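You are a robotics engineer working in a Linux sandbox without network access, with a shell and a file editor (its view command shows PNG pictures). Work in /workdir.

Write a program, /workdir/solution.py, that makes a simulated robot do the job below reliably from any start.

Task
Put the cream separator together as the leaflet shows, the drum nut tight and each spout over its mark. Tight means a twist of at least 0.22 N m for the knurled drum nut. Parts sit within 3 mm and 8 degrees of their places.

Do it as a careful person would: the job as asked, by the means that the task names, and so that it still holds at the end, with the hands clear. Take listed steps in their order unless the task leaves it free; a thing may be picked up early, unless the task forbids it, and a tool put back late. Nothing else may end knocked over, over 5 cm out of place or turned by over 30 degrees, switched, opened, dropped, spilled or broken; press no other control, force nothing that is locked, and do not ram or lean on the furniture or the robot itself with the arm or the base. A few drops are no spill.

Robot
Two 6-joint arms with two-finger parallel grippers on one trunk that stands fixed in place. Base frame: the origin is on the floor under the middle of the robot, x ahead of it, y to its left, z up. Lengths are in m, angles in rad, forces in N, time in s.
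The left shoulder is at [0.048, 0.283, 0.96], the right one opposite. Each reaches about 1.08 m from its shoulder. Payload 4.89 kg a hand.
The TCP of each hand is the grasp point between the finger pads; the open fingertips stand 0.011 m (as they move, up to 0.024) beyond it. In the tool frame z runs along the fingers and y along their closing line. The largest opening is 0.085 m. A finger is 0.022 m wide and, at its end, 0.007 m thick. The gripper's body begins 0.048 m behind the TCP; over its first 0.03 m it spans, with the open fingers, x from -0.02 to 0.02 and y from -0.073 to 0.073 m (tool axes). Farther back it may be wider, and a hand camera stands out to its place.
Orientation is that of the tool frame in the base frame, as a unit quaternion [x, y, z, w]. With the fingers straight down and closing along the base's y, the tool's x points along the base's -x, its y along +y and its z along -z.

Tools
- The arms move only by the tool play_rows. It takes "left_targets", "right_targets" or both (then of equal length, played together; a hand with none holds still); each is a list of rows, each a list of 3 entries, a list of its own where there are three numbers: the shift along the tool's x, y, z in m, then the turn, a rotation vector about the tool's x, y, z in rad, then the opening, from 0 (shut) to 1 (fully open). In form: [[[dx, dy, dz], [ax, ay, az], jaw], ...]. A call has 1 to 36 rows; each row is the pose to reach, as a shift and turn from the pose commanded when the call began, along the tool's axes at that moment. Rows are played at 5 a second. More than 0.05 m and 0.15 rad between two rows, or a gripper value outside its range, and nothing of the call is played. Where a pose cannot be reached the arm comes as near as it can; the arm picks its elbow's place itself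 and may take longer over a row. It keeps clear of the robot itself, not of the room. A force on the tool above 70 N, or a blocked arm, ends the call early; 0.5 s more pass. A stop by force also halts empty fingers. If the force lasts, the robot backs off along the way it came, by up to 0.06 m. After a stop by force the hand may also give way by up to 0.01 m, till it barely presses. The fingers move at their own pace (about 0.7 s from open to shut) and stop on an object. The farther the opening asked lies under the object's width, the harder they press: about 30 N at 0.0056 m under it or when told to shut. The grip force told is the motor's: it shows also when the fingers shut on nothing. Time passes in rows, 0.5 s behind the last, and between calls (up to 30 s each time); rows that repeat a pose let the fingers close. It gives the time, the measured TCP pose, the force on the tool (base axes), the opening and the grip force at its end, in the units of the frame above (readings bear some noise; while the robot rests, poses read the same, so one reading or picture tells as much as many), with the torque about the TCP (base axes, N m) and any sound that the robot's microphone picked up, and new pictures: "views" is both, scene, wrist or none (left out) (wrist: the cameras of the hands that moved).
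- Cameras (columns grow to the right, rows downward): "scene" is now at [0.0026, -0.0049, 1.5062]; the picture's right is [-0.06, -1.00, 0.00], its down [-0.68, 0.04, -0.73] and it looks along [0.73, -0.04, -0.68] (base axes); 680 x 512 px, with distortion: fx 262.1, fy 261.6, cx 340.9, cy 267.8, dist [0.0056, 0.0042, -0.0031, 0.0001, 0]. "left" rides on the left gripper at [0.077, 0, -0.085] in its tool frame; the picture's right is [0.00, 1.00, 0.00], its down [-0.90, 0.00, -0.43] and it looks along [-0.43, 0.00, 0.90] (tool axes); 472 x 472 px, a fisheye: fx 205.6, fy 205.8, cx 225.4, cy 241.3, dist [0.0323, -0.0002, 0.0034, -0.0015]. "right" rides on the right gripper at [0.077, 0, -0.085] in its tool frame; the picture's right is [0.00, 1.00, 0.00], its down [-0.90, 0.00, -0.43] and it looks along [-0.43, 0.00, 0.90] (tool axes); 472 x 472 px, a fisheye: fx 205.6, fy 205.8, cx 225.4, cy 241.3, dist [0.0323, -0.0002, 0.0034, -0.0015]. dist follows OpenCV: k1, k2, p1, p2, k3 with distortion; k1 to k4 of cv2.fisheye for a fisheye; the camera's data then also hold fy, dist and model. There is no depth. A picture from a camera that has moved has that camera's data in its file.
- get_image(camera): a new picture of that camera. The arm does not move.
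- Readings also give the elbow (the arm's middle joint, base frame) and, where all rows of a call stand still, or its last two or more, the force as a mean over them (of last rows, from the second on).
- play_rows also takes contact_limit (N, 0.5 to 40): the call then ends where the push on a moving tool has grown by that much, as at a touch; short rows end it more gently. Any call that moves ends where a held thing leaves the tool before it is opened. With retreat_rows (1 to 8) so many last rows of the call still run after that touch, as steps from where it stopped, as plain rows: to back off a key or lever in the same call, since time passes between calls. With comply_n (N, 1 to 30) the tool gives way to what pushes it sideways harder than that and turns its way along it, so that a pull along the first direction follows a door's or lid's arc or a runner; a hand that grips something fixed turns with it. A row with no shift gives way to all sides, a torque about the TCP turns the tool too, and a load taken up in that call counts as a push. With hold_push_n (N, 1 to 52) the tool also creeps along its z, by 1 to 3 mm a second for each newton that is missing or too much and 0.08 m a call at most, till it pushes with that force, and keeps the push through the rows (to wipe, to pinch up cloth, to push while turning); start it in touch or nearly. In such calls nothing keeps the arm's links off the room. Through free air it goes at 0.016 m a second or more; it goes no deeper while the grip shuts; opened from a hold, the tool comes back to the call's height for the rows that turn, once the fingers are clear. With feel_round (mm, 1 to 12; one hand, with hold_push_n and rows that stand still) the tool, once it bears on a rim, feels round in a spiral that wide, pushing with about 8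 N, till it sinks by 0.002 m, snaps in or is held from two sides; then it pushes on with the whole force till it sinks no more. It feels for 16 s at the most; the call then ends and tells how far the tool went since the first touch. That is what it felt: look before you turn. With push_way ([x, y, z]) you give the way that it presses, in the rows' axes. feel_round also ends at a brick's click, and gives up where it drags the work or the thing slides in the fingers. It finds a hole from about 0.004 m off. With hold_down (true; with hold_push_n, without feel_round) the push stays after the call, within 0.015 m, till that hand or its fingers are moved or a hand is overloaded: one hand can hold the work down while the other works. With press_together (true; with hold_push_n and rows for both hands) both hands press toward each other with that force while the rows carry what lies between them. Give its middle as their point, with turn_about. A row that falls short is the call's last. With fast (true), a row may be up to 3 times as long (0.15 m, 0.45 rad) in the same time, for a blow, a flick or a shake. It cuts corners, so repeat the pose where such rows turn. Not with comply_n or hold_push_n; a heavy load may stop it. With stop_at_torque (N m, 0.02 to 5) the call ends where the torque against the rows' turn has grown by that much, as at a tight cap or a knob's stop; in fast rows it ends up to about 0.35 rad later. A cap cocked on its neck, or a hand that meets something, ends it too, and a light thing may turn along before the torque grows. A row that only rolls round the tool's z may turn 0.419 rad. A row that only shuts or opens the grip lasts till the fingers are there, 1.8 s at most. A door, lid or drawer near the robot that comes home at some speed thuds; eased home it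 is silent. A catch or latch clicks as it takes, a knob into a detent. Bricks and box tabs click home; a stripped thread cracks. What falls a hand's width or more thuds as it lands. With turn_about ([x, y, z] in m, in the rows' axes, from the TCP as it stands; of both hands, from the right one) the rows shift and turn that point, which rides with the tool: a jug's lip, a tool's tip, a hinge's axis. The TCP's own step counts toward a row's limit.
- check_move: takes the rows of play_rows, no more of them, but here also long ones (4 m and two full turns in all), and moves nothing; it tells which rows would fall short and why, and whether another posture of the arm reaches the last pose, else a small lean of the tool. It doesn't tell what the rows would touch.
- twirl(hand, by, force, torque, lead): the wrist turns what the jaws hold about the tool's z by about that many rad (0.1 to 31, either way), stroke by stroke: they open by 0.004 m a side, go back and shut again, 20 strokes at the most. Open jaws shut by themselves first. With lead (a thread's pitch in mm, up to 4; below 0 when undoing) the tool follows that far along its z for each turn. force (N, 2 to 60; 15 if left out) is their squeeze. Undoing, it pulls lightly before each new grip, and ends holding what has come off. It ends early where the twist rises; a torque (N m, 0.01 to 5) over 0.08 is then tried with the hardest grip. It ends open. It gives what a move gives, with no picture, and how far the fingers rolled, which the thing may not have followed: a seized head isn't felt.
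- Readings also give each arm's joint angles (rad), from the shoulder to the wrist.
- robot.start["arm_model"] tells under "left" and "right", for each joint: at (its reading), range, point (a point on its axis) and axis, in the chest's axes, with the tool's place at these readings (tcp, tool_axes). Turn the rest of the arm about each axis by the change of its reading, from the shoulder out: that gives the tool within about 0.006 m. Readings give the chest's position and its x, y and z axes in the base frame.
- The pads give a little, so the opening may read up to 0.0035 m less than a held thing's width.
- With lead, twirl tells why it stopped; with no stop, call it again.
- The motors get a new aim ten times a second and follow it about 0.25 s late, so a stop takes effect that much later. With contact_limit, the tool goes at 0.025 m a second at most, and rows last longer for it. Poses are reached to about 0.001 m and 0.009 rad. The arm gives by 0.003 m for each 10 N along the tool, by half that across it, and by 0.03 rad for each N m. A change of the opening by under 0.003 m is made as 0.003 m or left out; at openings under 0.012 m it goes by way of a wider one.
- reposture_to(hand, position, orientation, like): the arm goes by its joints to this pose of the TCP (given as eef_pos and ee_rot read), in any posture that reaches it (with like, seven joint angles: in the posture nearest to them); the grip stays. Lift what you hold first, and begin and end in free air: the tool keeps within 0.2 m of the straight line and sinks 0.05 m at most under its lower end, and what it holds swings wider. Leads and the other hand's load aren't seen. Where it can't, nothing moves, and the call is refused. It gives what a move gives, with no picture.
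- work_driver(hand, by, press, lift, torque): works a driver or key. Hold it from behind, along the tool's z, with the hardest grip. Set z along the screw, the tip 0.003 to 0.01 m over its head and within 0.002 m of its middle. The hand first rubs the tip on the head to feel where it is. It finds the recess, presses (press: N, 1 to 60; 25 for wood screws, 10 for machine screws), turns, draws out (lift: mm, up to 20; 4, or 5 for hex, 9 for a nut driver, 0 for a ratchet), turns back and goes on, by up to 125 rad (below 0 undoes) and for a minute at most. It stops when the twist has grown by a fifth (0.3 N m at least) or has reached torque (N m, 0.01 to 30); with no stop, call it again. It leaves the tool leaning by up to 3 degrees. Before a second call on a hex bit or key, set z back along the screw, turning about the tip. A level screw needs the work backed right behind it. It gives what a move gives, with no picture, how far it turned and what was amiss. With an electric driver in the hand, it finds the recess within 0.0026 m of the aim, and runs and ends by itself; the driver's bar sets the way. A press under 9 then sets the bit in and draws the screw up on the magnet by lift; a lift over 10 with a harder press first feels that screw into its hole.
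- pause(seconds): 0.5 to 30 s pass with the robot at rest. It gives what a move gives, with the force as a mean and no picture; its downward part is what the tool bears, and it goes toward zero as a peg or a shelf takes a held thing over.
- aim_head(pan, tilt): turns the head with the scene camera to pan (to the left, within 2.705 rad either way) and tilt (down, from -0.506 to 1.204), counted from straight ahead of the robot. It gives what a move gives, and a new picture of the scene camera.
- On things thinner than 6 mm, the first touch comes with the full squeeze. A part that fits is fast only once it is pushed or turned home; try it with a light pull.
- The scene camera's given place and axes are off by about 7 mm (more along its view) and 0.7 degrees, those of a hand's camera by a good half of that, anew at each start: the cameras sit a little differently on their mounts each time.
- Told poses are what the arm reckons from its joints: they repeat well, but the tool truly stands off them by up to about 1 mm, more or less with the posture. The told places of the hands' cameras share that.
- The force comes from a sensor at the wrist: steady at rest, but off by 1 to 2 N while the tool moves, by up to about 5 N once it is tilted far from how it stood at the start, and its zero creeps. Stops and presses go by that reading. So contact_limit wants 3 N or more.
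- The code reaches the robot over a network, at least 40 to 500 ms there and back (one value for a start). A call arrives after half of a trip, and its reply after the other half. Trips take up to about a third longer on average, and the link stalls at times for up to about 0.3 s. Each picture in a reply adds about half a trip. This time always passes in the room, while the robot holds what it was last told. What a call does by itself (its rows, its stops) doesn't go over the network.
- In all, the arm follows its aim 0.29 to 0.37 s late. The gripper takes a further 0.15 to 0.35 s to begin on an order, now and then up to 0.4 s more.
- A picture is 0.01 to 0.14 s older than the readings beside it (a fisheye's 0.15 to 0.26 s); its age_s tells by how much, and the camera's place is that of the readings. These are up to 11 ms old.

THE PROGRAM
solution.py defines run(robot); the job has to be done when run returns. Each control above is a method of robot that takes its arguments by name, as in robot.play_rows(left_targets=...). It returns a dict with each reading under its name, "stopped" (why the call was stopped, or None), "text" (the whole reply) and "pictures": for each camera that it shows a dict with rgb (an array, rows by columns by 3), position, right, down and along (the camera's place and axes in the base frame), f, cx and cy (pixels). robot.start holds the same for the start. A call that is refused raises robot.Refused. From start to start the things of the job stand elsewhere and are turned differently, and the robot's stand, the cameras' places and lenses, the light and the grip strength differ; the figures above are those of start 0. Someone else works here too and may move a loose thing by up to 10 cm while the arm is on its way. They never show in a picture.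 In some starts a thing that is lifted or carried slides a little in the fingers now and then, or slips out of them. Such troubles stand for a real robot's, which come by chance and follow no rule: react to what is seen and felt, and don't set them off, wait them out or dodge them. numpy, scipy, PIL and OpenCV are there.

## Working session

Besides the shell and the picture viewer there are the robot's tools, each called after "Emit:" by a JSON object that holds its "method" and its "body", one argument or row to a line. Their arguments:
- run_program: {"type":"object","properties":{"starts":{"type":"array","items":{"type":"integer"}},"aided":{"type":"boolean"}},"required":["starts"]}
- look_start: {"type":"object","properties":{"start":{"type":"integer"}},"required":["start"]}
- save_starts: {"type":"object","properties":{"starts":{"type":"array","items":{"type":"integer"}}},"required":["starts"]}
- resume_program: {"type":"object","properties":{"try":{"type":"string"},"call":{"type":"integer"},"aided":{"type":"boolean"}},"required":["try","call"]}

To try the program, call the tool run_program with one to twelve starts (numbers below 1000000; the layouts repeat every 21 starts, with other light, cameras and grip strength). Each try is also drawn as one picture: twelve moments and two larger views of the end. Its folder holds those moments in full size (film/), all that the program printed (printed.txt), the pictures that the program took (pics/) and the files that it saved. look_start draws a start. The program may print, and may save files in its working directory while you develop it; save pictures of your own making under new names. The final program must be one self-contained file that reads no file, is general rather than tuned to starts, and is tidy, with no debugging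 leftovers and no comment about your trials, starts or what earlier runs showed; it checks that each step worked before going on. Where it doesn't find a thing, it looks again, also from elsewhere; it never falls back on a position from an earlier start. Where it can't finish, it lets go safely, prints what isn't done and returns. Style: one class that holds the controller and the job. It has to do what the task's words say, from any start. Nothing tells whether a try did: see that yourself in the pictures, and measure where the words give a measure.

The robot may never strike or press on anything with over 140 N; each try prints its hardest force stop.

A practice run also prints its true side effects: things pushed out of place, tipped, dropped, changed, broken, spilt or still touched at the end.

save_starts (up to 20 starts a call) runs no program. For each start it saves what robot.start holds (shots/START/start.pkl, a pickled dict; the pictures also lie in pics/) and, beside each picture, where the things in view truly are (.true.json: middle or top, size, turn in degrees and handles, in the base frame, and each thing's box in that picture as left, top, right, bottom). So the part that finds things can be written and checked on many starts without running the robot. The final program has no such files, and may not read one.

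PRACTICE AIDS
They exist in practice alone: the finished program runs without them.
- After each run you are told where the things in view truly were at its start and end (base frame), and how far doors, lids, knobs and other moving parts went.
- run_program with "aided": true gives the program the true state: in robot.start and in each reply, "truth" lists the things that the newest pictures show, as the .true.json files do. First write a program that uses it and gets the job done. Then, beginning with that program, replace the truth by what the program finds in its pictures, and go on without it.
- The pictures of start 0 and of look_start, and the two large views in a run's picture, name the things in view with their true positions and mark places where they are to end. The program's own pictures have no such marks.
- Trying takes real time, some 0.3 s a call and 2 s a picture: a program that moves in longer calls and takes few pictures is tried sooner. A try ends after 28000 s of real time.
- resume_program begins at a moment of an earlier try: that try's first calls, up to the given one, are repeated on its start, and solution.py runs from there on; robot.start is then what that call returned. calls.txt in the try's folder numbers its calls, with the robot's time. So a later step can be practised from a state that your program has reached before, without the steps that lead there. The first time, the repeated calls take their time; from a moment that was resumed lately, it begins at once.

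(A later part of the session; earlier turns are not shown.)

```bash
cd /workdir && sed -n 1,620p solution.py
```

```text
"""Puts the cream separator together in the order of its leaflet.

Every part is a solid of revolution (the spouts also have a channel). Its outline serves
to find it in the pictures, to measure how it sits in the fingers and to plan paths.
Poses are 4 x 4 matrices in the base frame; a part's origin is the middle of its foot.
"""
from collections import namedtuple
from contextlib import suppress
from itertools import product
from types import SimpleNamespace

import cv2
import numpy as np
from scipy.optimize import least_squares
from scipy.spatial import ConvexHull, cKDTree
from scipy.spatial.transform import Rotation

MM = 0.001
TABLE = 0.74
UP = np.array([0.0, 0.0, 1.0])
HANDS = ("left", "right")
SIDE = {"left": 1, "right": -1}

# The arm: base axis, shoulder height, links, sideways offset, wrist offset, wrist to TCP.
BASE_X, BASE_Y, SHOULDER = 0.06, 0.42, 0.96
UPPER_ARM, FOREARM, ARM_OFFSET, WRIST_OFFSET, TOOL_LENGTH = 0.425, 0.392, 0.134, 0.1, 0.242
FULL_OPENING, SPARE_OPENING, CARRYING_GAP, PUSH = 0.085, 0.014, 0.022, 0.07
CAMERA_PLACE, CAMERA_PITCH = (0.077, 0.0, -0.085), 0.4428

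# Outlines as (radius, height) in mm, from the top's middle outward, down and back under.
SPOUT_RIM = [(53.3, 12.7), (53.3, 28.8), (55.8, 29), (57, 22), (62.2, 22), (62.1, 0), (58.7, 0),
             (57.6, 7.3), (54, 9.3)]
OUTLINES = {
    "housing": [(0, 95.3), (4.3, 95.3), (6.2, 91.4), (5.8, 76.3), (10.1, 76.3), (10, 71),
                (53.3, 71), (53.2, 107.1), (55.3, 106.7), (56.9, 100.2), (62, 100), (62, 59),
                (76, 8), (75.7, 0), (0, 0)],
    "drum bottom": [(0, 78), (5, 78), (5.9, 76), (5.9, 64.5), (8.7, 64.2), (10, 58), (10, 6.2),
                    (42.7, 6.2), (43.7, 12.7), (46.1, 13), (45.3, 0), (6.5, 0), (6.5, 20), (0, 20)],
    "disc stack": [(10.3, 48.2), (14, 47.1), (13.9, 35.3), (32.9, 14.1), (32.8, 0), (10.8, 0)],
    "parting cone": [(10.3, 36.2), (17.3, 35.3), (17.3, 23.5), (37.1, 1.4), (34.5, 0),
                     (13.7, 23.4), (10.4, 23.4)],
    "drum hood": [(10.3, 60.1), (21.1, 59.3), (21.1, 41.7), (42, 17.9), (41.8, 0), (39, 0),
                  (38.5, 15), (17.5, 39.5), (10.5, 39.5)],
    "drum nut": [(6, 14), (18, 13), (17.8, 0), (6.2, 0)],
    "milk spout": [(25.3, 25.8)] + SPOUT_RIM + [(25.7, 23.3)],
    "cream spout": [(22.5, 25.8)] + SPOUT_RIM + [(23, 23.1)],
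    "float chamber": [(0, 17.3), (25.7, 17.3), (26.6, 31), (29.1, 31.1), (28.8, 17.2),
                      (53.3, 17.3), (53.2, 41), (55.6, 40.9), (57, 34), (62, 34), (62, 0),
                      (58.3, 0), (57.5, 7), (53.3, 7), (53.3, 14), (0, 14)],
    "milk float": [(0, 22.6), (6.9, 22.4), (6.8, 10.7), (24.5, 8.5), (24.5, 1.6), (23, 0), (0, 0)],
    "supply tank": [(0, 14.3), (7.4, 14.3), (7.5, 40), (9.7, 40), (9.9, 14.3), (59.6, 14.3),
                    (75, 40), (80.7, 82), (85.4, 82), (81, 43), (74, 26), (62, 13), (62, 0),
                    (58.5, 0), (57.5, 7), (53.3, 7), (53.3, 11), (0, 11)],
    "tank tap": [(0, 90), (11, 90), (12.9, 88), (12.9, 74), (5.7, 72), (5.6, 2), (4.4, 0), (0, 0)],
    "tap holder": [(6.7, 32), (11, 32), (11, 9), (26, 6), (26, 0), (0, 0), (0, 4), (6.7, 4)],
}
# A spout's channel runs along the part's x: (distance, top, bottom) at its ends, half width.
CHANNEL, CHANNEL_HALF_WIDTH = ((61, 20, 7), (133, 14.5, 1)), 11
LABEL_RADIUS, LABEL_HALF_ANGLE = 0.063, np.radians(17)
LEAFLET_WIDTH, LEAFLET_HEIGHT = 0.42, 0.31

# Colour against the table's, as log ratios (lightness, red-green, yellow-blue): mean, spread.
COLOURS = {
    "housing": ((-0.5, 1.0, 0.55), (0.7, 0.35, 0.3)),
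    "drum bottom": ((0.2, 0.18, 0.09), (0.35, 0.055, 0.055)),
    "disc stack": ((-0.5, 0.3, 0.78), (0.45, 0.12, 0.22)),
    "parting cone": ((-0.35, -0.37, -0.65), (0.4, 0.13, 0.17)),
    "drum hood": ((-0.1, 0.18, 0.1), (0.4, 0.07, 0.07)),
    "drum nut": ((-0.85, 0.18, 0.1), (0.5, 0.08, 0.07)),
    "milk spout": ((0.3, 0.19, 0.11), (0.22, 0.055, 0.055)),
    "cream spout": ((0.0, 0.3, 1.0), (0.4, 0.11, 0.3)),
    "float chamber": ((-0.2, 0.13, 0.04), (0.35, 0.045, 0.045)),
    "milk float": ((0.0, 0.6, 0.85), (0.35, 0.14, 0.25)),
    "supply tank": ((0.0, 0.17, 0.08), (0.4, 0.055, 0.055)),
    "tank tap": ((-0.5, -0.34, 0.14), (0.5, 0.13, 0.1)),
    "tap holder": ((0.37, 0.19, 0.11), (0.22, 0.06, 0.06)),
}

# The leaflet's steps: each part with the height in mm of its foot when it is seated.
STEPS = {
    "drum bottom": 76, "disc stack": 82, "parting cone": 97, "drum hood": 82, "drum nut": 142,
    "milk spout": 100, "cream spout": 122, "float chamber": 144, "milk float": 161,
    "supply tank": 178, "tank tap": 192,
}
# The nut: the twist to give it (N m), its thread's pitch and its foot's height on the stud (mm),
# and the pull (N) that it has to bear once its thread has taken.
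NUT_TWIST, NUT_PITCH, NUT_START, NUT_PULL = 0.33, 1.7, 152.5, 1.5

# A way to hold a part, in mm and degrees: the width, the height of the grip point, the least and
# the greatest lean against the part's axis, the greatest lean with which it can be seated, the
# height of the surface under the fingertips, the distance from the axis, whether it closes along
# that radius and how far the fingertips reach past the grip point.
Hold = namedtuple("Hold", "width height leans seating floor offset radial depth",
                  defaults=(-1, -99, 0, False, 6))
SKIRT_HOLD = Hold(4, 1, (128, 180), offset=60, radial=True)
SPOUT_HOLDS = [Hold(22, 12, (0, 24), 24, 2, 79), Hold(22, 10, (32, 180), offset=105),
               Hold(42.5, 24.5, (0, 40), offset=40.7, radial=True, depth=14)]
HOLDS = {
    "drum bottom": [Hold(20, 46, (0, 128), 32)],
    "disc stack": [Hold(28, 42.5, (0, 104), 40, 32), Hold(66, 7, (48, 180))],
    "parting cone": [Hold(33, 31, (0, 104), 40, 21.5), Hold(70, 2, (48, 180))],
    "drum hood": [Hold(42, 50, (0, 112), 40, 40), Hold(3, 7, (128, 180), offset=40.4, radial=True)],
    "drum nut": [Hold(36, 9, (0, 48), 0, 1.5), Hold(36, 7, (56, 120)), Hold(36, 1, (128, 180))],
    "milk spout": SPOUT_HOLDS,
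    "cream spout": SPOUT_HOLDS,
    "float chamber": [Hold(58, 25.5, (0, 48), 24, 18.5), SKIRT_HOLD],
    "milk float": [Hold(14, 18, (0, 104), 32, 11), Hold(49, 5, (40, 180))],
    "supply tank": [Hold(19.5, 26, (0, 24), 24, 16), SKIRT_HOLD],
    "tank tap": [Hold(26, 80, (0, 120), 72), Hold(11.3, 55, (48, 120), 72)],
}

# Evidence from which a find is clear, likely or at least worth a try.
CLEAR, LIKELY, FAINT = 0.34, 0.27, 0.17
SPARE_ATTEMPTS = 24
# Tries at a seat, in mm: the sideways offset, and how far above the seat the part may be let go.
SEAT_TRIES = [(0, 0, 4.5), (0, 0, 4.5), (1.2, 0, 4.5), (-1.2, 0, 4.5), (0, 1.2, 4.5),
              (0, -1.2, 4.5), (0, 0, 10)]
# How far a part may have shifted (m) and turned (rad) between the pads, along the tool's axes.
SLIDE_SPREAD = np.array([0.003, 0.0007, 0.003, 0.007, 0.05, 0.007])


class StepFailed(Exception):
    """A step cannot be done or did not come out as it should."""


def pose_of(position=(0, 0, 0), yaw=0.0, pitch=0.0, roll=0.0):
    pose = np.eye(4)
    pose[:3, :3] = Rotation.from_euler("ZYX", [yaw, pitch, roll]).as_matrix()
    pose[:3, 3] = position
    return pose


def nudge(change):
    """The pose for a shift and a rotation vector, or a stack of poses for a stack of them."""
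    change = np.asarray(change, float)
    poses = shifted(np.eye(4), change[..., :3])
    turns = Rotation.from_rotvec(change[..., 3:6].reshape(-1, 3)).as_matrix()
    poses[..., :3, :3] = turns.reshape(change.shape[:-1] + (3, 3))
    return poses


def change_between(start, end):
    """Shift and rotation vector from one pose to another, along the first one's axes."""
    step = np.linalg.inv(start) @ end
    return np.r_[step[:3, 3], Rotation.from_matrix(step[:3, :3]).as_rotvec()]


def shifted(pose, shift):
    """Poses moved along the base's axes; either argument may be a stack."""
    addition = np.zeros(np.shape(shift)[:-1] + (4, 4))
    addition[..., :3, 3] = shift
    return pose + addition


def transform(poses, points):
    return points @ np.swapaxes(poses[..., :3, :3], -1, -2) + poses[..., None, :3, 3]


def unit(vectors):
    return vectors / (np.linalg.norm(vectors, axis=-1, keepdims=True) + 1e-12)


def some(rows, count):
    """That many rows, evenly picked."""
    return rows[np.linspace(0, len(rows) - 1, count).astype(int)]


def wrap(angle):
    return (angle + np.pi) % (2 * np.pi) - np.pi


def yaw_of(pose):
    return np.arctan2(pose[1, 0], pose[0, 0])


def tilt_of(pose):
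    return np.arccos(np.clip(pose[2, 2], -1, 1))


PADS = pose_of(0.012 * UP)
FLIP = np.diag([-1.0, 1.0, -1.0, 1.0])
CAMERA_MOUNT = pose_of(CAMERA_PLACE, pitch=-CAMERA_PITCH) @ pose_of(yaw=np.pi / 2)


def tool_pose(position, yaw=0.0, lean=0.0):
    """Fingers down, leaning toward the heading yaw; the camera is behind them."""
    return pose_of(position, yaw, -lean) @ FLIP


def fingertip(opening):
    """How far the fingertips stand beyond the TCP."""
    return 0.0243 - 0.05715 * (1 - np.sqrt(1 - (opening / 0.1143 - 0.096) ** 2))


def ring(radius, height, count):
    """Points round a circle, with their outward and their tangent directions."""
    angle = (np.arange(count) + 0.5) * 2 * np.pi / count
    outward = np.column_stack([np.cos(angle), np.sin(angle), 0 * angle])
    return radius * outward + height * UP, outward, np.cross(UP, outward)


def sight_table(outline, points):
    """For each point, whether the part's own body lets it be seen, by elevation and azimuth."""
    solid = np.zeros((480, 400), np.uint8)
    cv2.fillPoly(solid, [np.round(outline * 4000 + (0, 8)).astype(np.int32)], 1)
    solid = cv2.erode(np.hstack([solid[:, ::-1], solid]), np.ones((3, 3), np.uint8))[:, 400:]
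    elevation, azimuth = np.meshgrid((np.arange(18) + 0.5) * np.pi / 18 - np.pi / 2,
                                     (np.arange(32) + 0.5) * np.pi / 16 - np.pi, indexing="ij")
    rays = np.stack([np.cos(elevation) * np.cos(azimuth), np.cos(elevation) * np.sin(azimuth),
                     np.sin(elevation)], -1).astype(np.float32)
    hidden = np.zeros((len(points), 18, 32), bool)
    size = np.hypot(2 * outline[:, 0].max(), outline[:, 1].max())
    for distance in np.r_[np.arange(1.5, 12, 1.5) * MM, np.arange(12 * MM, size, 2.5 * MM)]:
        at = (points.astype(np.float32)[:, None, None] + np.float32(distance) * rays) * 4000
        hidden |= solid[np.clip(at[..., 2] + 8.5, 0, 479).astype(int),
                        np.clip(np.hypot(at[..., 0], at[..., 1]) + 0.5, 0, 399).astype(int)] > 0
    return ~hidden


def resting_tilts(outline):
    """The tilts at which a part rests on a table, each with the tilt from which it falls back."""
    section = np.zeros((480, 400), np.uint8)
    cv2.fillPoly(section, [np.round(outline * 4000).astype(np.int32)], 1)
    middle = np.average(np.arange(480), weights=section @ np.arange(400)) / 4000
    tilts = np.radians(np.arange(0, 180.1, 0.5))
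    height = (np.outer(np.sin(tilts), outline[:, 0])
              - np.outer(np.cos(tilts), outline[:, 1] - middle)).max(1)
    turns = np.diff(np.sign(np.r_[-1, np.diff(height), 1]))
    return list(zip(tilts[turns > 0], np.r_[tilts[turns < 0], np.pi]))


def build_model(name):
    """Edge samples, colour samples and a cloud of surface points of a part, in its own frame.

    An edge sample with a normal lies on a smooth wall and shows only where that is seen edge-on.
    """
    outline = np.array(OUTLINES[name], float) * MM
    edges, faces, cloud = [], [], []
    for before, start, end in zip(np.roll(outline, 1, 0), outline, np.roll(outline, -1, 0)):
        length = np.linalg.norm(end - start)
        along = (end - start) / length
        if start[0] > 0 and along @ unit(start - before) < 0.9:
            points, _, tangent = ring(*start, int(np.clip(start[0] * 1200, 20, 48)))
            edges.append(np.hstack([points, tangent, 0 * points]))
        if max(start[0], end[0]) == 0:
            continue
        count = int(np.ceil(length / 0.005))
        for share in np.arange(count) / count:
            radius, height = start + share * (end - start)
            cloud.append(ring(radius, height, int(radius * 1300) + 1)[0])
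        count = int(length / 0.008)
        for share in (np.arange(count) + 0.5) / max(count, 1):
            radius, height = start + share * (end - start)
            points, outward, _ = ring(radius, height, 18)
            normal = -along[1] * outward + along[0] * UP
            if along[1] < -0.5:
                edges.append(np.hstack([points, along[0] * outward + along[1] * UP, normal]))
            points, outward, _ = ring(radius, height, 8)
            faces.append(np.hstack([points, -along[1] * outward + along[0] * UP]))
    if "spout" in name:
        ends = np.array(CHANNEL) * MM
        for share in np.linspace(0.08, 0.96, 12):
            x, top, bottom = ends[0] + share * (ends[1] - ends[0])
            faces.append([[x, 0, bottom + 2 * MM, *UP], [x, 0, bottom, *-UP]])
            for y in np.array([-1, 1]) * CHANNEL_HALF_WIDTH * MM:
                edges.append([[x, y, top, 1, 0, 0, 0, 0, 0]])
                cloud.append([[x, y, top], [x, y, bottom]])
    edges, faces, cloud = np.vstack(edges), np.vstack(faces), np.vstack(cloud)
    return SimpleNamespace(name=name, edges=edges, faces=faces, cloud=cloud,
                           edge_sight=sight_table(outline, edges[:, :3]),
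                           face_sight=sight_table(outline, faces[:, :3]),
                           radius=outline[:, 0].max(), height=outline[:, 1].max(),
                           rests=resting_tilts(outline))


def altered(original, **changes):
    return SimpleNamespace(**{**vars(original), **changes})


def reduced(model, edges, faces):
    """The model with only the chosen edge and colour samples."""
    return altered(model, edges=model.edges[edges], edge_sight=model.edge_sight[edges],
                   faces=model.faces[faces], face_sight=model.face_sight[faces])


def ring_and_channel(model):
    """A model split into its round body and what stands out from that."""
    edges, faces = (np.hypot(*samples[:, :2].T) > model.radius + 2 * MM
                    for samples in (model.edges, model.faces))
    return reduced(model, ~edges, ~faces), reduced(model, edges, faces)


def laid_down(model, poses):
    """The poses moved to where the part lies on the table with its middle over the origin."""
    poses = shifted(poses, -(poses @ (0, 0, model.height / 2, 1))[..., :3])
    return shifted(poses, (TABLE - transform(poses, model.cloud)[..., 2].min(-1))[..., None] * UP)


def project(view, points):
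    """Pixels of points in the base frame, and their distances from the camera."""
    local = (points - view.camera[:3, 3]) @ view.camera[:3, :3]
    flat = np.hypot(local[..., 0], local[..., 1]) + 1e-9
    if view.fisheye:
        angle = np.arctan2(flat, local[..., 2])
        radial = angle * np.polyval(np.r_[view.dist[::-1], 1], angle ** 2)
    else:
        slope = flat / np.maximum(local[..., 2], 1e-3)
        radial = slope * np.polyval([view.dist[1], view.dist[0], 1], slope ** 2)
< truncated lines 309-310 >
......, 2])


def sample(image, pixels, method=cv2.INTER_LINEAR):
    """The image's values at pixels given in an array of any shape."""
    flat = pixels.reshape(-1, 2).astype(np.float32)
    grid = np.zeros((len(flat) // 1024 + 1, 1024, 2), np.float32)
    grid.reshape(-1, 2)[:len(flat)] = flat
    values = cv2.remap(image, grid, None, method).reshape((-1,) + image.shape[2:])
    return values[:len(flat)].reshape(pixels.shape[:-1] + image.shape[2:])


def unhidden(view, points):
    """Pixels of points in the base frame, and whether nothing known hides them."""
    pixels, distance = project(view, points)
    return pixels, sample(view.depth, pixels, cv2.INTER_NEAREST) > distance


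def hand_depth(view, opening):
    """For each pixel of a hand's camera, how far it sees before hand or lens rim end it."""
    rows, columns = np.mgrid[:view.rgb.shape[0], :view.rgb.shape[1]]
    flat = (np.dstack([columns, rows]) - view.centre) / view.focal
    radial = np.linalg.norm(flat, axis=2, keepdims=True) + 1e-9
    angle = radial / (1 + view.dist[0] * radial ** 2)
    mount = np.linalg.inv(view.tool) @ view.camera
    rays = np.dstack([flat / radial * np.sin(angle), np.cos(angle)]) @ mount[:3, :3].T
    inverse = (1 / (rays + 1e-9)).astype(np.float32)
    half, tip = opening / 2, fingertip(opening)
    boxes = [((-0.04, -0.075, -0.12), (0.04, 0.075, -0.058))]
    for side in (-1, 1):
        for width, inner, outer, top, bottom in (
                (0.0125, half - 0.0015, half + 0.009, tip - 0.04, tip + 0.0015),
                (0.01, half, half + 0.016, tip - 0.04, tip - 0.005),
                (0.017, half - 0.003, half + 0.035, tip - 0.06, tip - 0.035),
                (0.021, min(half, half / 2 + 0.002), 0.075, -0.07, tip - 0.048)):
            low, high = sorted((side * inner, side * outer))
            boxes.append(((-width, low, top), (width, high, bottom)))
    depth = np.where(radial[..., 0] < 1.11, 9, 0).astype(np.float32)
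    for corners in boxes:
        first, second = ((corner - mount[:3, 3]).astype(np.float32) * inverse for corner in corners)
        enter, leave = np.minimum(first, second).max(2), np.maximum(first, second).min(2)
        depth = np.where((enter < leave) & (enter > 0), np.minimum(depth, enter), depth)
    return depth


def tint(rgb, table):
    """Colours against the table's, as log ratios: lightness, red-green, yellow-blue."""
    red, green, blue = np.moveaxis(np.log((rgb + 8) / (table + 8)), -1, 0)
    return np.stack([(red + green + blue) / 3, red - green, (red + green) / 2 - blue], -1)


def make_view(picture, tool=None, mount=None, opening=0.0, table=None):
    """A picture with its camera's pose, its edge directions and its colours against the table.

    table is the table's colour in an earlier picture of the same camera.
    """
    view = SimpleNamespace(
        rgb=picture["rgb"].astype(np.float32), tool=tool, fisheye=picture["model"] == "fisheye",
        dist=np.array(picture["dist"]), focal=np.array([picture["f"], picture["fy"]]),
        centre=np.array([picture["cx"], picture["cy"]]), camera=np.eye(4))
    if tool is None:
        view.camera[:3] = np.column_stack(
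            [picture[key] for key in ("right", "down", "along", "position")])
        view.depth = np.full(view.rgb.shape[:2], 9, np.float32)
    else:
        view.camera = tool @ mount
        view.depth = hand_depth(view, opening)
    smooth = cv2.GaussianBlur(view.rgb, (0, 0), 0.7)
    spots = np.mgrid[0.62:1.05:0.015, -0.5:0.5:0.015, TABLE:TABLE + 1].reshape(3, -1).T
    pixels, free = unhidden(view, spots)
    colours = sample(smooth, pixels)[free]
    if table is not None:
        alike = (np.abs(tint(colours, table)) < (0.4, 0.07, 0.07)).all(1)
        colours = np.vstack([colours[alike], np.tile(table, (60, 1))])
    view.table = np.median(colours, 0)
    view.colour = tint(smooth, view.table)
    view.tone = np.sqrt((smooth + 4) / (view.table.mean() + 4))
    across, down = (cv2.Sobel(view.tone, cv2.CV_32F, *order) / 8 for order in ((1, 0), (0, 1)))
    doubled = np.dstack([(across ** 2 - down ** 2).sum(2), (2 * across * down).sum(2)])
    view.edges = doubled / (np.linalg.norm(doubled, axis=2, keepdims=True) + 0.035 ** 2)
    return view


def in_sight(view, poses, samples, sight):
    """Pixels of a model's samples, whether they can be seen, and the cosine to their normals."""
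    pixels, free = unhidden(view, transform(poses, samples[:, :3]))
    eye = ((view.camera[:3, 3] - poses[..., :3, 3])[..., None, :] @ poses[..., :3, :3])
    ray = unit(eye - samples[:, :3])
    elevation = np.minimum((np.arcsin(ray[..., 2]) / np.pi + 0.5) * 18, 17).astype(int)
    azimuth = ((np.arctan2(ray[..., 1], ray[..., 0]) / np.pi + 1) * 16).astype(int) % 32
    own = sight[np.arange(len(samples)), elevation, azimuth]
    return pixels, own, free, (ray * samples[:, -3:]).sum(-1)


def visible_edges(view, model, poses):
    """Pixels and directions of the edge samples, which face the camera and which are unhidden."""
    pixels, own, free, facing = in_sight(view, poses, model.edges, model.edge_sight)
    ahead, _ = project(view, transform(poses, model.edges[:, :3] + MM * model.edges[:, 3:6]))
    own = own & (np.abs(facing) < 0.18)
    return pixels, unit(ahead - pixels), own, own & free


def colour_match(name, colours):
    mean, spread = np.array(COLOURS[name])
    return np.exp(-0.5 * (((colours - mean) / spread) ** 2).sum(-1) / 3)


def edge_match(edges, pixels, direction):
    """Near 1 where a picture has an edge in that direction, near -1 where it has one across it."""
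    found = sample(edges, pixels)
    x, y = direction[..., 0], direction[..., 1]
    return found[..., 0] * (y * y - x * x) - found[..., 1] * 2 * x * y


def edge_evidence(view, model, poses):
    """How well a picture shows a part's edges at each pose (up to 1), and their share in view."""
    pixels, direction, own, seen = visible_edges(view, model, poses)
    edges = (edge_match(view.edges, pixels, direction) * seen).sum(-1) / (seen.sum(-1) + 3)
    return edges, seen.sum(-1) / (own.sum(-1) + 1)


def evidence(view, model, poses):
    """How well a picture shows a part's edges and colour at each of the poses (0 to 1)."""
    edges, share = edge_evidence(view, model, poses)
    pixels, facing, free, cosine = in_sight(view, poses, model.faces, model.face_sight)
    weight = facing * free * np.maximum(cosine, 0)
    colour = (colour_match(model.name, sample(view.colour, pixels)) * weight).sum(-1)
    return np.maximum(edges, 0) * colour / (weight.sum(-1) + 0.1) * np.minimum(share / 0.6, 1)


def nearest_edges(view, model, pose, reach):
    """For the part's edge samples: indices, the picture's nearest edges, their normals, weights."""
    pixels, direction, _, seen = visible_edges(view, model, pose)
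    index = np.flatnonzero(seen)
    pixels, direction = pixels[index], direction[index]
    normal = direction[:, ::-1] * (1, -1)
    offsets = np.arange(-reach - 0.5, reach + 0.51, 0.125)
    line = pixels[:, None] + offsets[:, None] * normal[:, None]
    tone = sum(sample(view.tone, line + step * direction[:, None], cv2.INTER_CUBIC)
               for step in (-0.7, 0.7)) / 2
    slope, offsets = np.linalg.norm(tone[:, 8:] - tone[:, :-8], axis=2), offsets[4:-4]
    peak = np.zeros_like(slope)
    peak[:, 1:-1] = slope[:, 1:-1] * (slope[:, 1:-1] >= np.maximum(slope[:, 2:], slope[:, :-2]))
    best = (peak * np.exp(-(offsets / reach) ** 2)).argmax(1)
    strength = peak[np.arange(len(best)), best]
    weight = np.clip((strength - 0.025) / 0.1, 0, 1)
    return index, pixels + offsets[best][:, None] * normal, normal, np.sqrt(weight)


def fit_edges(sightings, spread, reaches=(2.5, 1.5, 1.0)):
    """The unknowns that lay models on the pictures' edges.

    sightings(unknowns) lists (view, model, pose); spread is how far off zero they may be.
    """
    spread = np.asarray(spread, float)
    scaled = np.zeros(len(spread))

    def misfit(values, matches):
        errors = [((project(view, transform(pose, model.edges[index, :3]))[0] - pixels)
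                   * normal).sum(1) * weight
                  for (view, model, pose), (index, pixels, normal, weight)
                  in zip(sightings(values * spread), matches)]
        errors = np.concatenate(errors) / 0.4
        return np.r_[errors / (1 + errors ** 2) ** 0.25, 1.5 * values]

    for reach in reaches:
        matches = [nearest_edges(*sighting, reach) for sighting in sightings(scaled * spread)]
        scaled = least_squares(misfit, scaled, args=(matches,), max_nfev=6).x
    return scaled * spread


def poses_round(pose, span, step, heights=(0,)):
    """The pose shifted over a square grid."""
    line = np.arange(-span, span + step / 2, step)
    shifts = np.stack(np.meshgrid(line, line, heights), -1).reshape(-1, 3)
    return shifted(pose, shifts)


def support(views, model, poses):
    """The evidence of several pictures: mostly the best one's, a little the second's."""
    scores = np.sort([evidence(view, model, poses) for view in views], axis=0)[::-1]
    return scores[0] if len(views) == 1 else 0.7 * scores[0] + 0.3 * scores[1]


def scores_of(views, model, poses):
    return np.concatenate([support(views, model, poses[first:first + 400])
                           for first in range(0, len(poses), 400)])


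def best_pose(views, model, poses):
    scores = scores_of(views, model, poses)
    return poses[scores.argmax()], scores.max()


def fit_mount(views, mount, model, housing):
    """The camera's true mount and the housing's pose, from pictures of it all round."""
    middle, sighted = np.array([0, 0, model.height, 1]), []
    for view in views:
        depths = np.arange(-6, 7)[:, None, None] * 0.003 * unit((housing - view.camera)[:3, 3])
        poses = shifted(poses_round(housing, 0.015, 0.003), depths[::2]).reshape(-1, 4, 4)
        pose, _ = best_pose([blurred(view)], model, poses)
        poses = shifted(poses_round(pose, 0.002, MM), depths / 2).reshape(-1, 4, 4)
        pose, _ = best_pose([view], model, poses)
        sighted.append(np.linalg.inv(view.camera) @ pose @ middle)
    spread = np.r_[0.004, 0.004, 0.008, [0.005] * 3, 0.02, 0.02]

    def misfit(change):
        place = shifted(housing, [*change[6:], 0]) @ middle
        errors = [(np.linalg.inv(view.tool @ mount @ nudge(change)) @ place - seen)[:3]
                  / (0.0005, 0.0005, 0.0015) for view, seen in zip(views, sighted)]
        return np.r_[np.concatenate(errors), change / spread]

    rough = least_squares(misfit, np.zeros(8), loss="soft_l1", x_scale=spread).x

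    def sightings(change):
        for view in views:
            view.camera = view.tool @ mount @ nudge(rough + change)
            yield view, model, shifted(housing, [*(rough + change)[6:], 0])

    change = fit_edges(sightings, spread / 2, (1.5, 1.5, 1.0, 1.0))
    return mount @ nudge(rough + change), list(sightings(change))[0][2]


def turned(pose, yaws, pivot=None):
    """The pose turned by each of the angles about the vertical through pivot, or its own origin."""
    centre = shifted(np.eye(4), pose[:3, 3] if pivot is None else pivot)
    return spun(centre, yaws) @ np.linalg.inv(centre) @ pose


def spun(pose, yaws):
    """The pose turned about the part's own axis by each of the angles."""
    return pose @ nudge(np.outer(yaws, (0, 0, 0, 0, 0, 1)))


def all_round(degrees):
    return np.radians(np.arange(0, 360, degrees))


def aim_channel(views, model, pose):
    """The pose, turned so that the part's channel, if any, lies where the pictures show it."""
    _, channel = ring_and_channel(model)
    return best_pose(views, channel, spun(pose, all_round(0.75)))[0] if len(channel.edges) else pose


def find_mark(views, housing, name):
    """The direction from the housing's axis to a spout's label, and how well the label shows."""
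    angles = np.radians(np.arange(0, 360, 0.5))
    outward = np.column_stack([np.cos(angles), np.sin(angles), 0 * angles])
    heights = np.arange(0.076, 0.098, 0.002)[:, None, None]
    wall = transform(housing, LABEL_RADIUS * outward + heights * UP)
    total, weights = 0, 1e-3
    for view in views:
        pixels, free = unhidden(view, wall)
        facing = (unit(view.camera[:3, 3] - wall) * outward).sum(-1)
        weight = np.maximum(facing - 0.15, 0) * free
        _, red, yellow = np.moveaxis(sample(view.colour, pixels), -1, 0)
        label = (red < 0.55) & ((yellow > 0.5) == (name == "cream spout"))
        total, weights = total + (label * weight).sum(0), weights + weight.sum(0)
    off = np.abs(wrap(angles - angles[:, None])) / LABEL_HALF_ANGLE
    inside, beside = off < 1, (off >= 1) & (off < 1.4)
    score = (inside / inside.sum(1) - beside / beside.sum(1)) @ (total / weights)
    return angles[score.argmax()], score.max()


def find_leaflet(view):
    """Points on an upright wall over the leaflet's foot, where paper follows on bare table."""
    spots = np.moveaxis(np.mgrid[0.9:1.4:0.005, -0.6:0.6:0.005, TABLE:TABLE + 1][..., 0], 0, -1)
    colours = sample(view.colour, project(view, spots)[0])
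    paper = ((colours[..., 0] > 0.05) & (colours[..., 1] > 0.1)).astype(np.float32)
    width = int(LEAFLET_WIDTH / 0.005)
    pattern = np.full((24, width + 16), -2, np.float32)
    pattern[8:, 8:-8] = 1
    score = cv2.matchTemplate(paper, pattern, cv2.TM_CCORR)
    row, column = np.unravel_index(score.argmax(), score.shape)
    wall = np.mgrid[-0.015:0, -0.015:LEAFLET_WIDTH + 0.02:0.01, 0:LEAFLET_HEIGHT:0.01]
    return spots[row + 8, column + 8] + wall.reshape(3, -1).T


def table_spots(step=0.004):
    """A grid of points at the table's height, as far as the arms can reach."""
    return np.moveaxis(np.mgrid[0.45:1.25:step, -0.85:0.85:step, TABLE:TABLE + 1][..., 0], 0, -1)


def find_table(view):
    """The corners of the table's top, as far as the arms can reach."""
    spots = table_spots()
    bare = (np.abs(sample(view.colour, project(view, spots)[0])) < (0.5, 0.06, 0.06)).all(-1)
    bare = cv2.morphologyEx(bare.astype(np.uint8), cv2.MORPH_OPEN, np.ones((7, 7)))
    _, patches = cv2.connectedComponents(bare)
    sizes = np.bincount(patches[bare > 0])
    return ConvexHull(spots[sizes[patches] > 0.1 * sizes.max(), :2]).equations


def inset(table, points):
    """How far inside the table's edge the points lie."""
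    return -(points[..., :2] @ table[:, :2].T + table[:, 2]).max(-1)


def relief_of(points):
    """A map of how high above the table these surface points reach."""
    relief = np.zeros((700, 500), np.float32)
    columns, rows = np.round((points[:, :2] + (0, 1.05)) / 0.003).astype(int).T
    np.maximum.at(relief, (rows.clip(0, 699), columns.clip(0, 499)), points[:, 2] - TABLE)
    return cv2.morphologyEx(relief, cv2.MORPH_CLOSE, np.ones((3, 3)))


def height_over(relief, points):
    ground = sample(relief, (points[..., :2] + (0, 1.05)) / 0.003, cv2.INTER_NEAREST)
    return points[..., 2] - TABLE - ground
```

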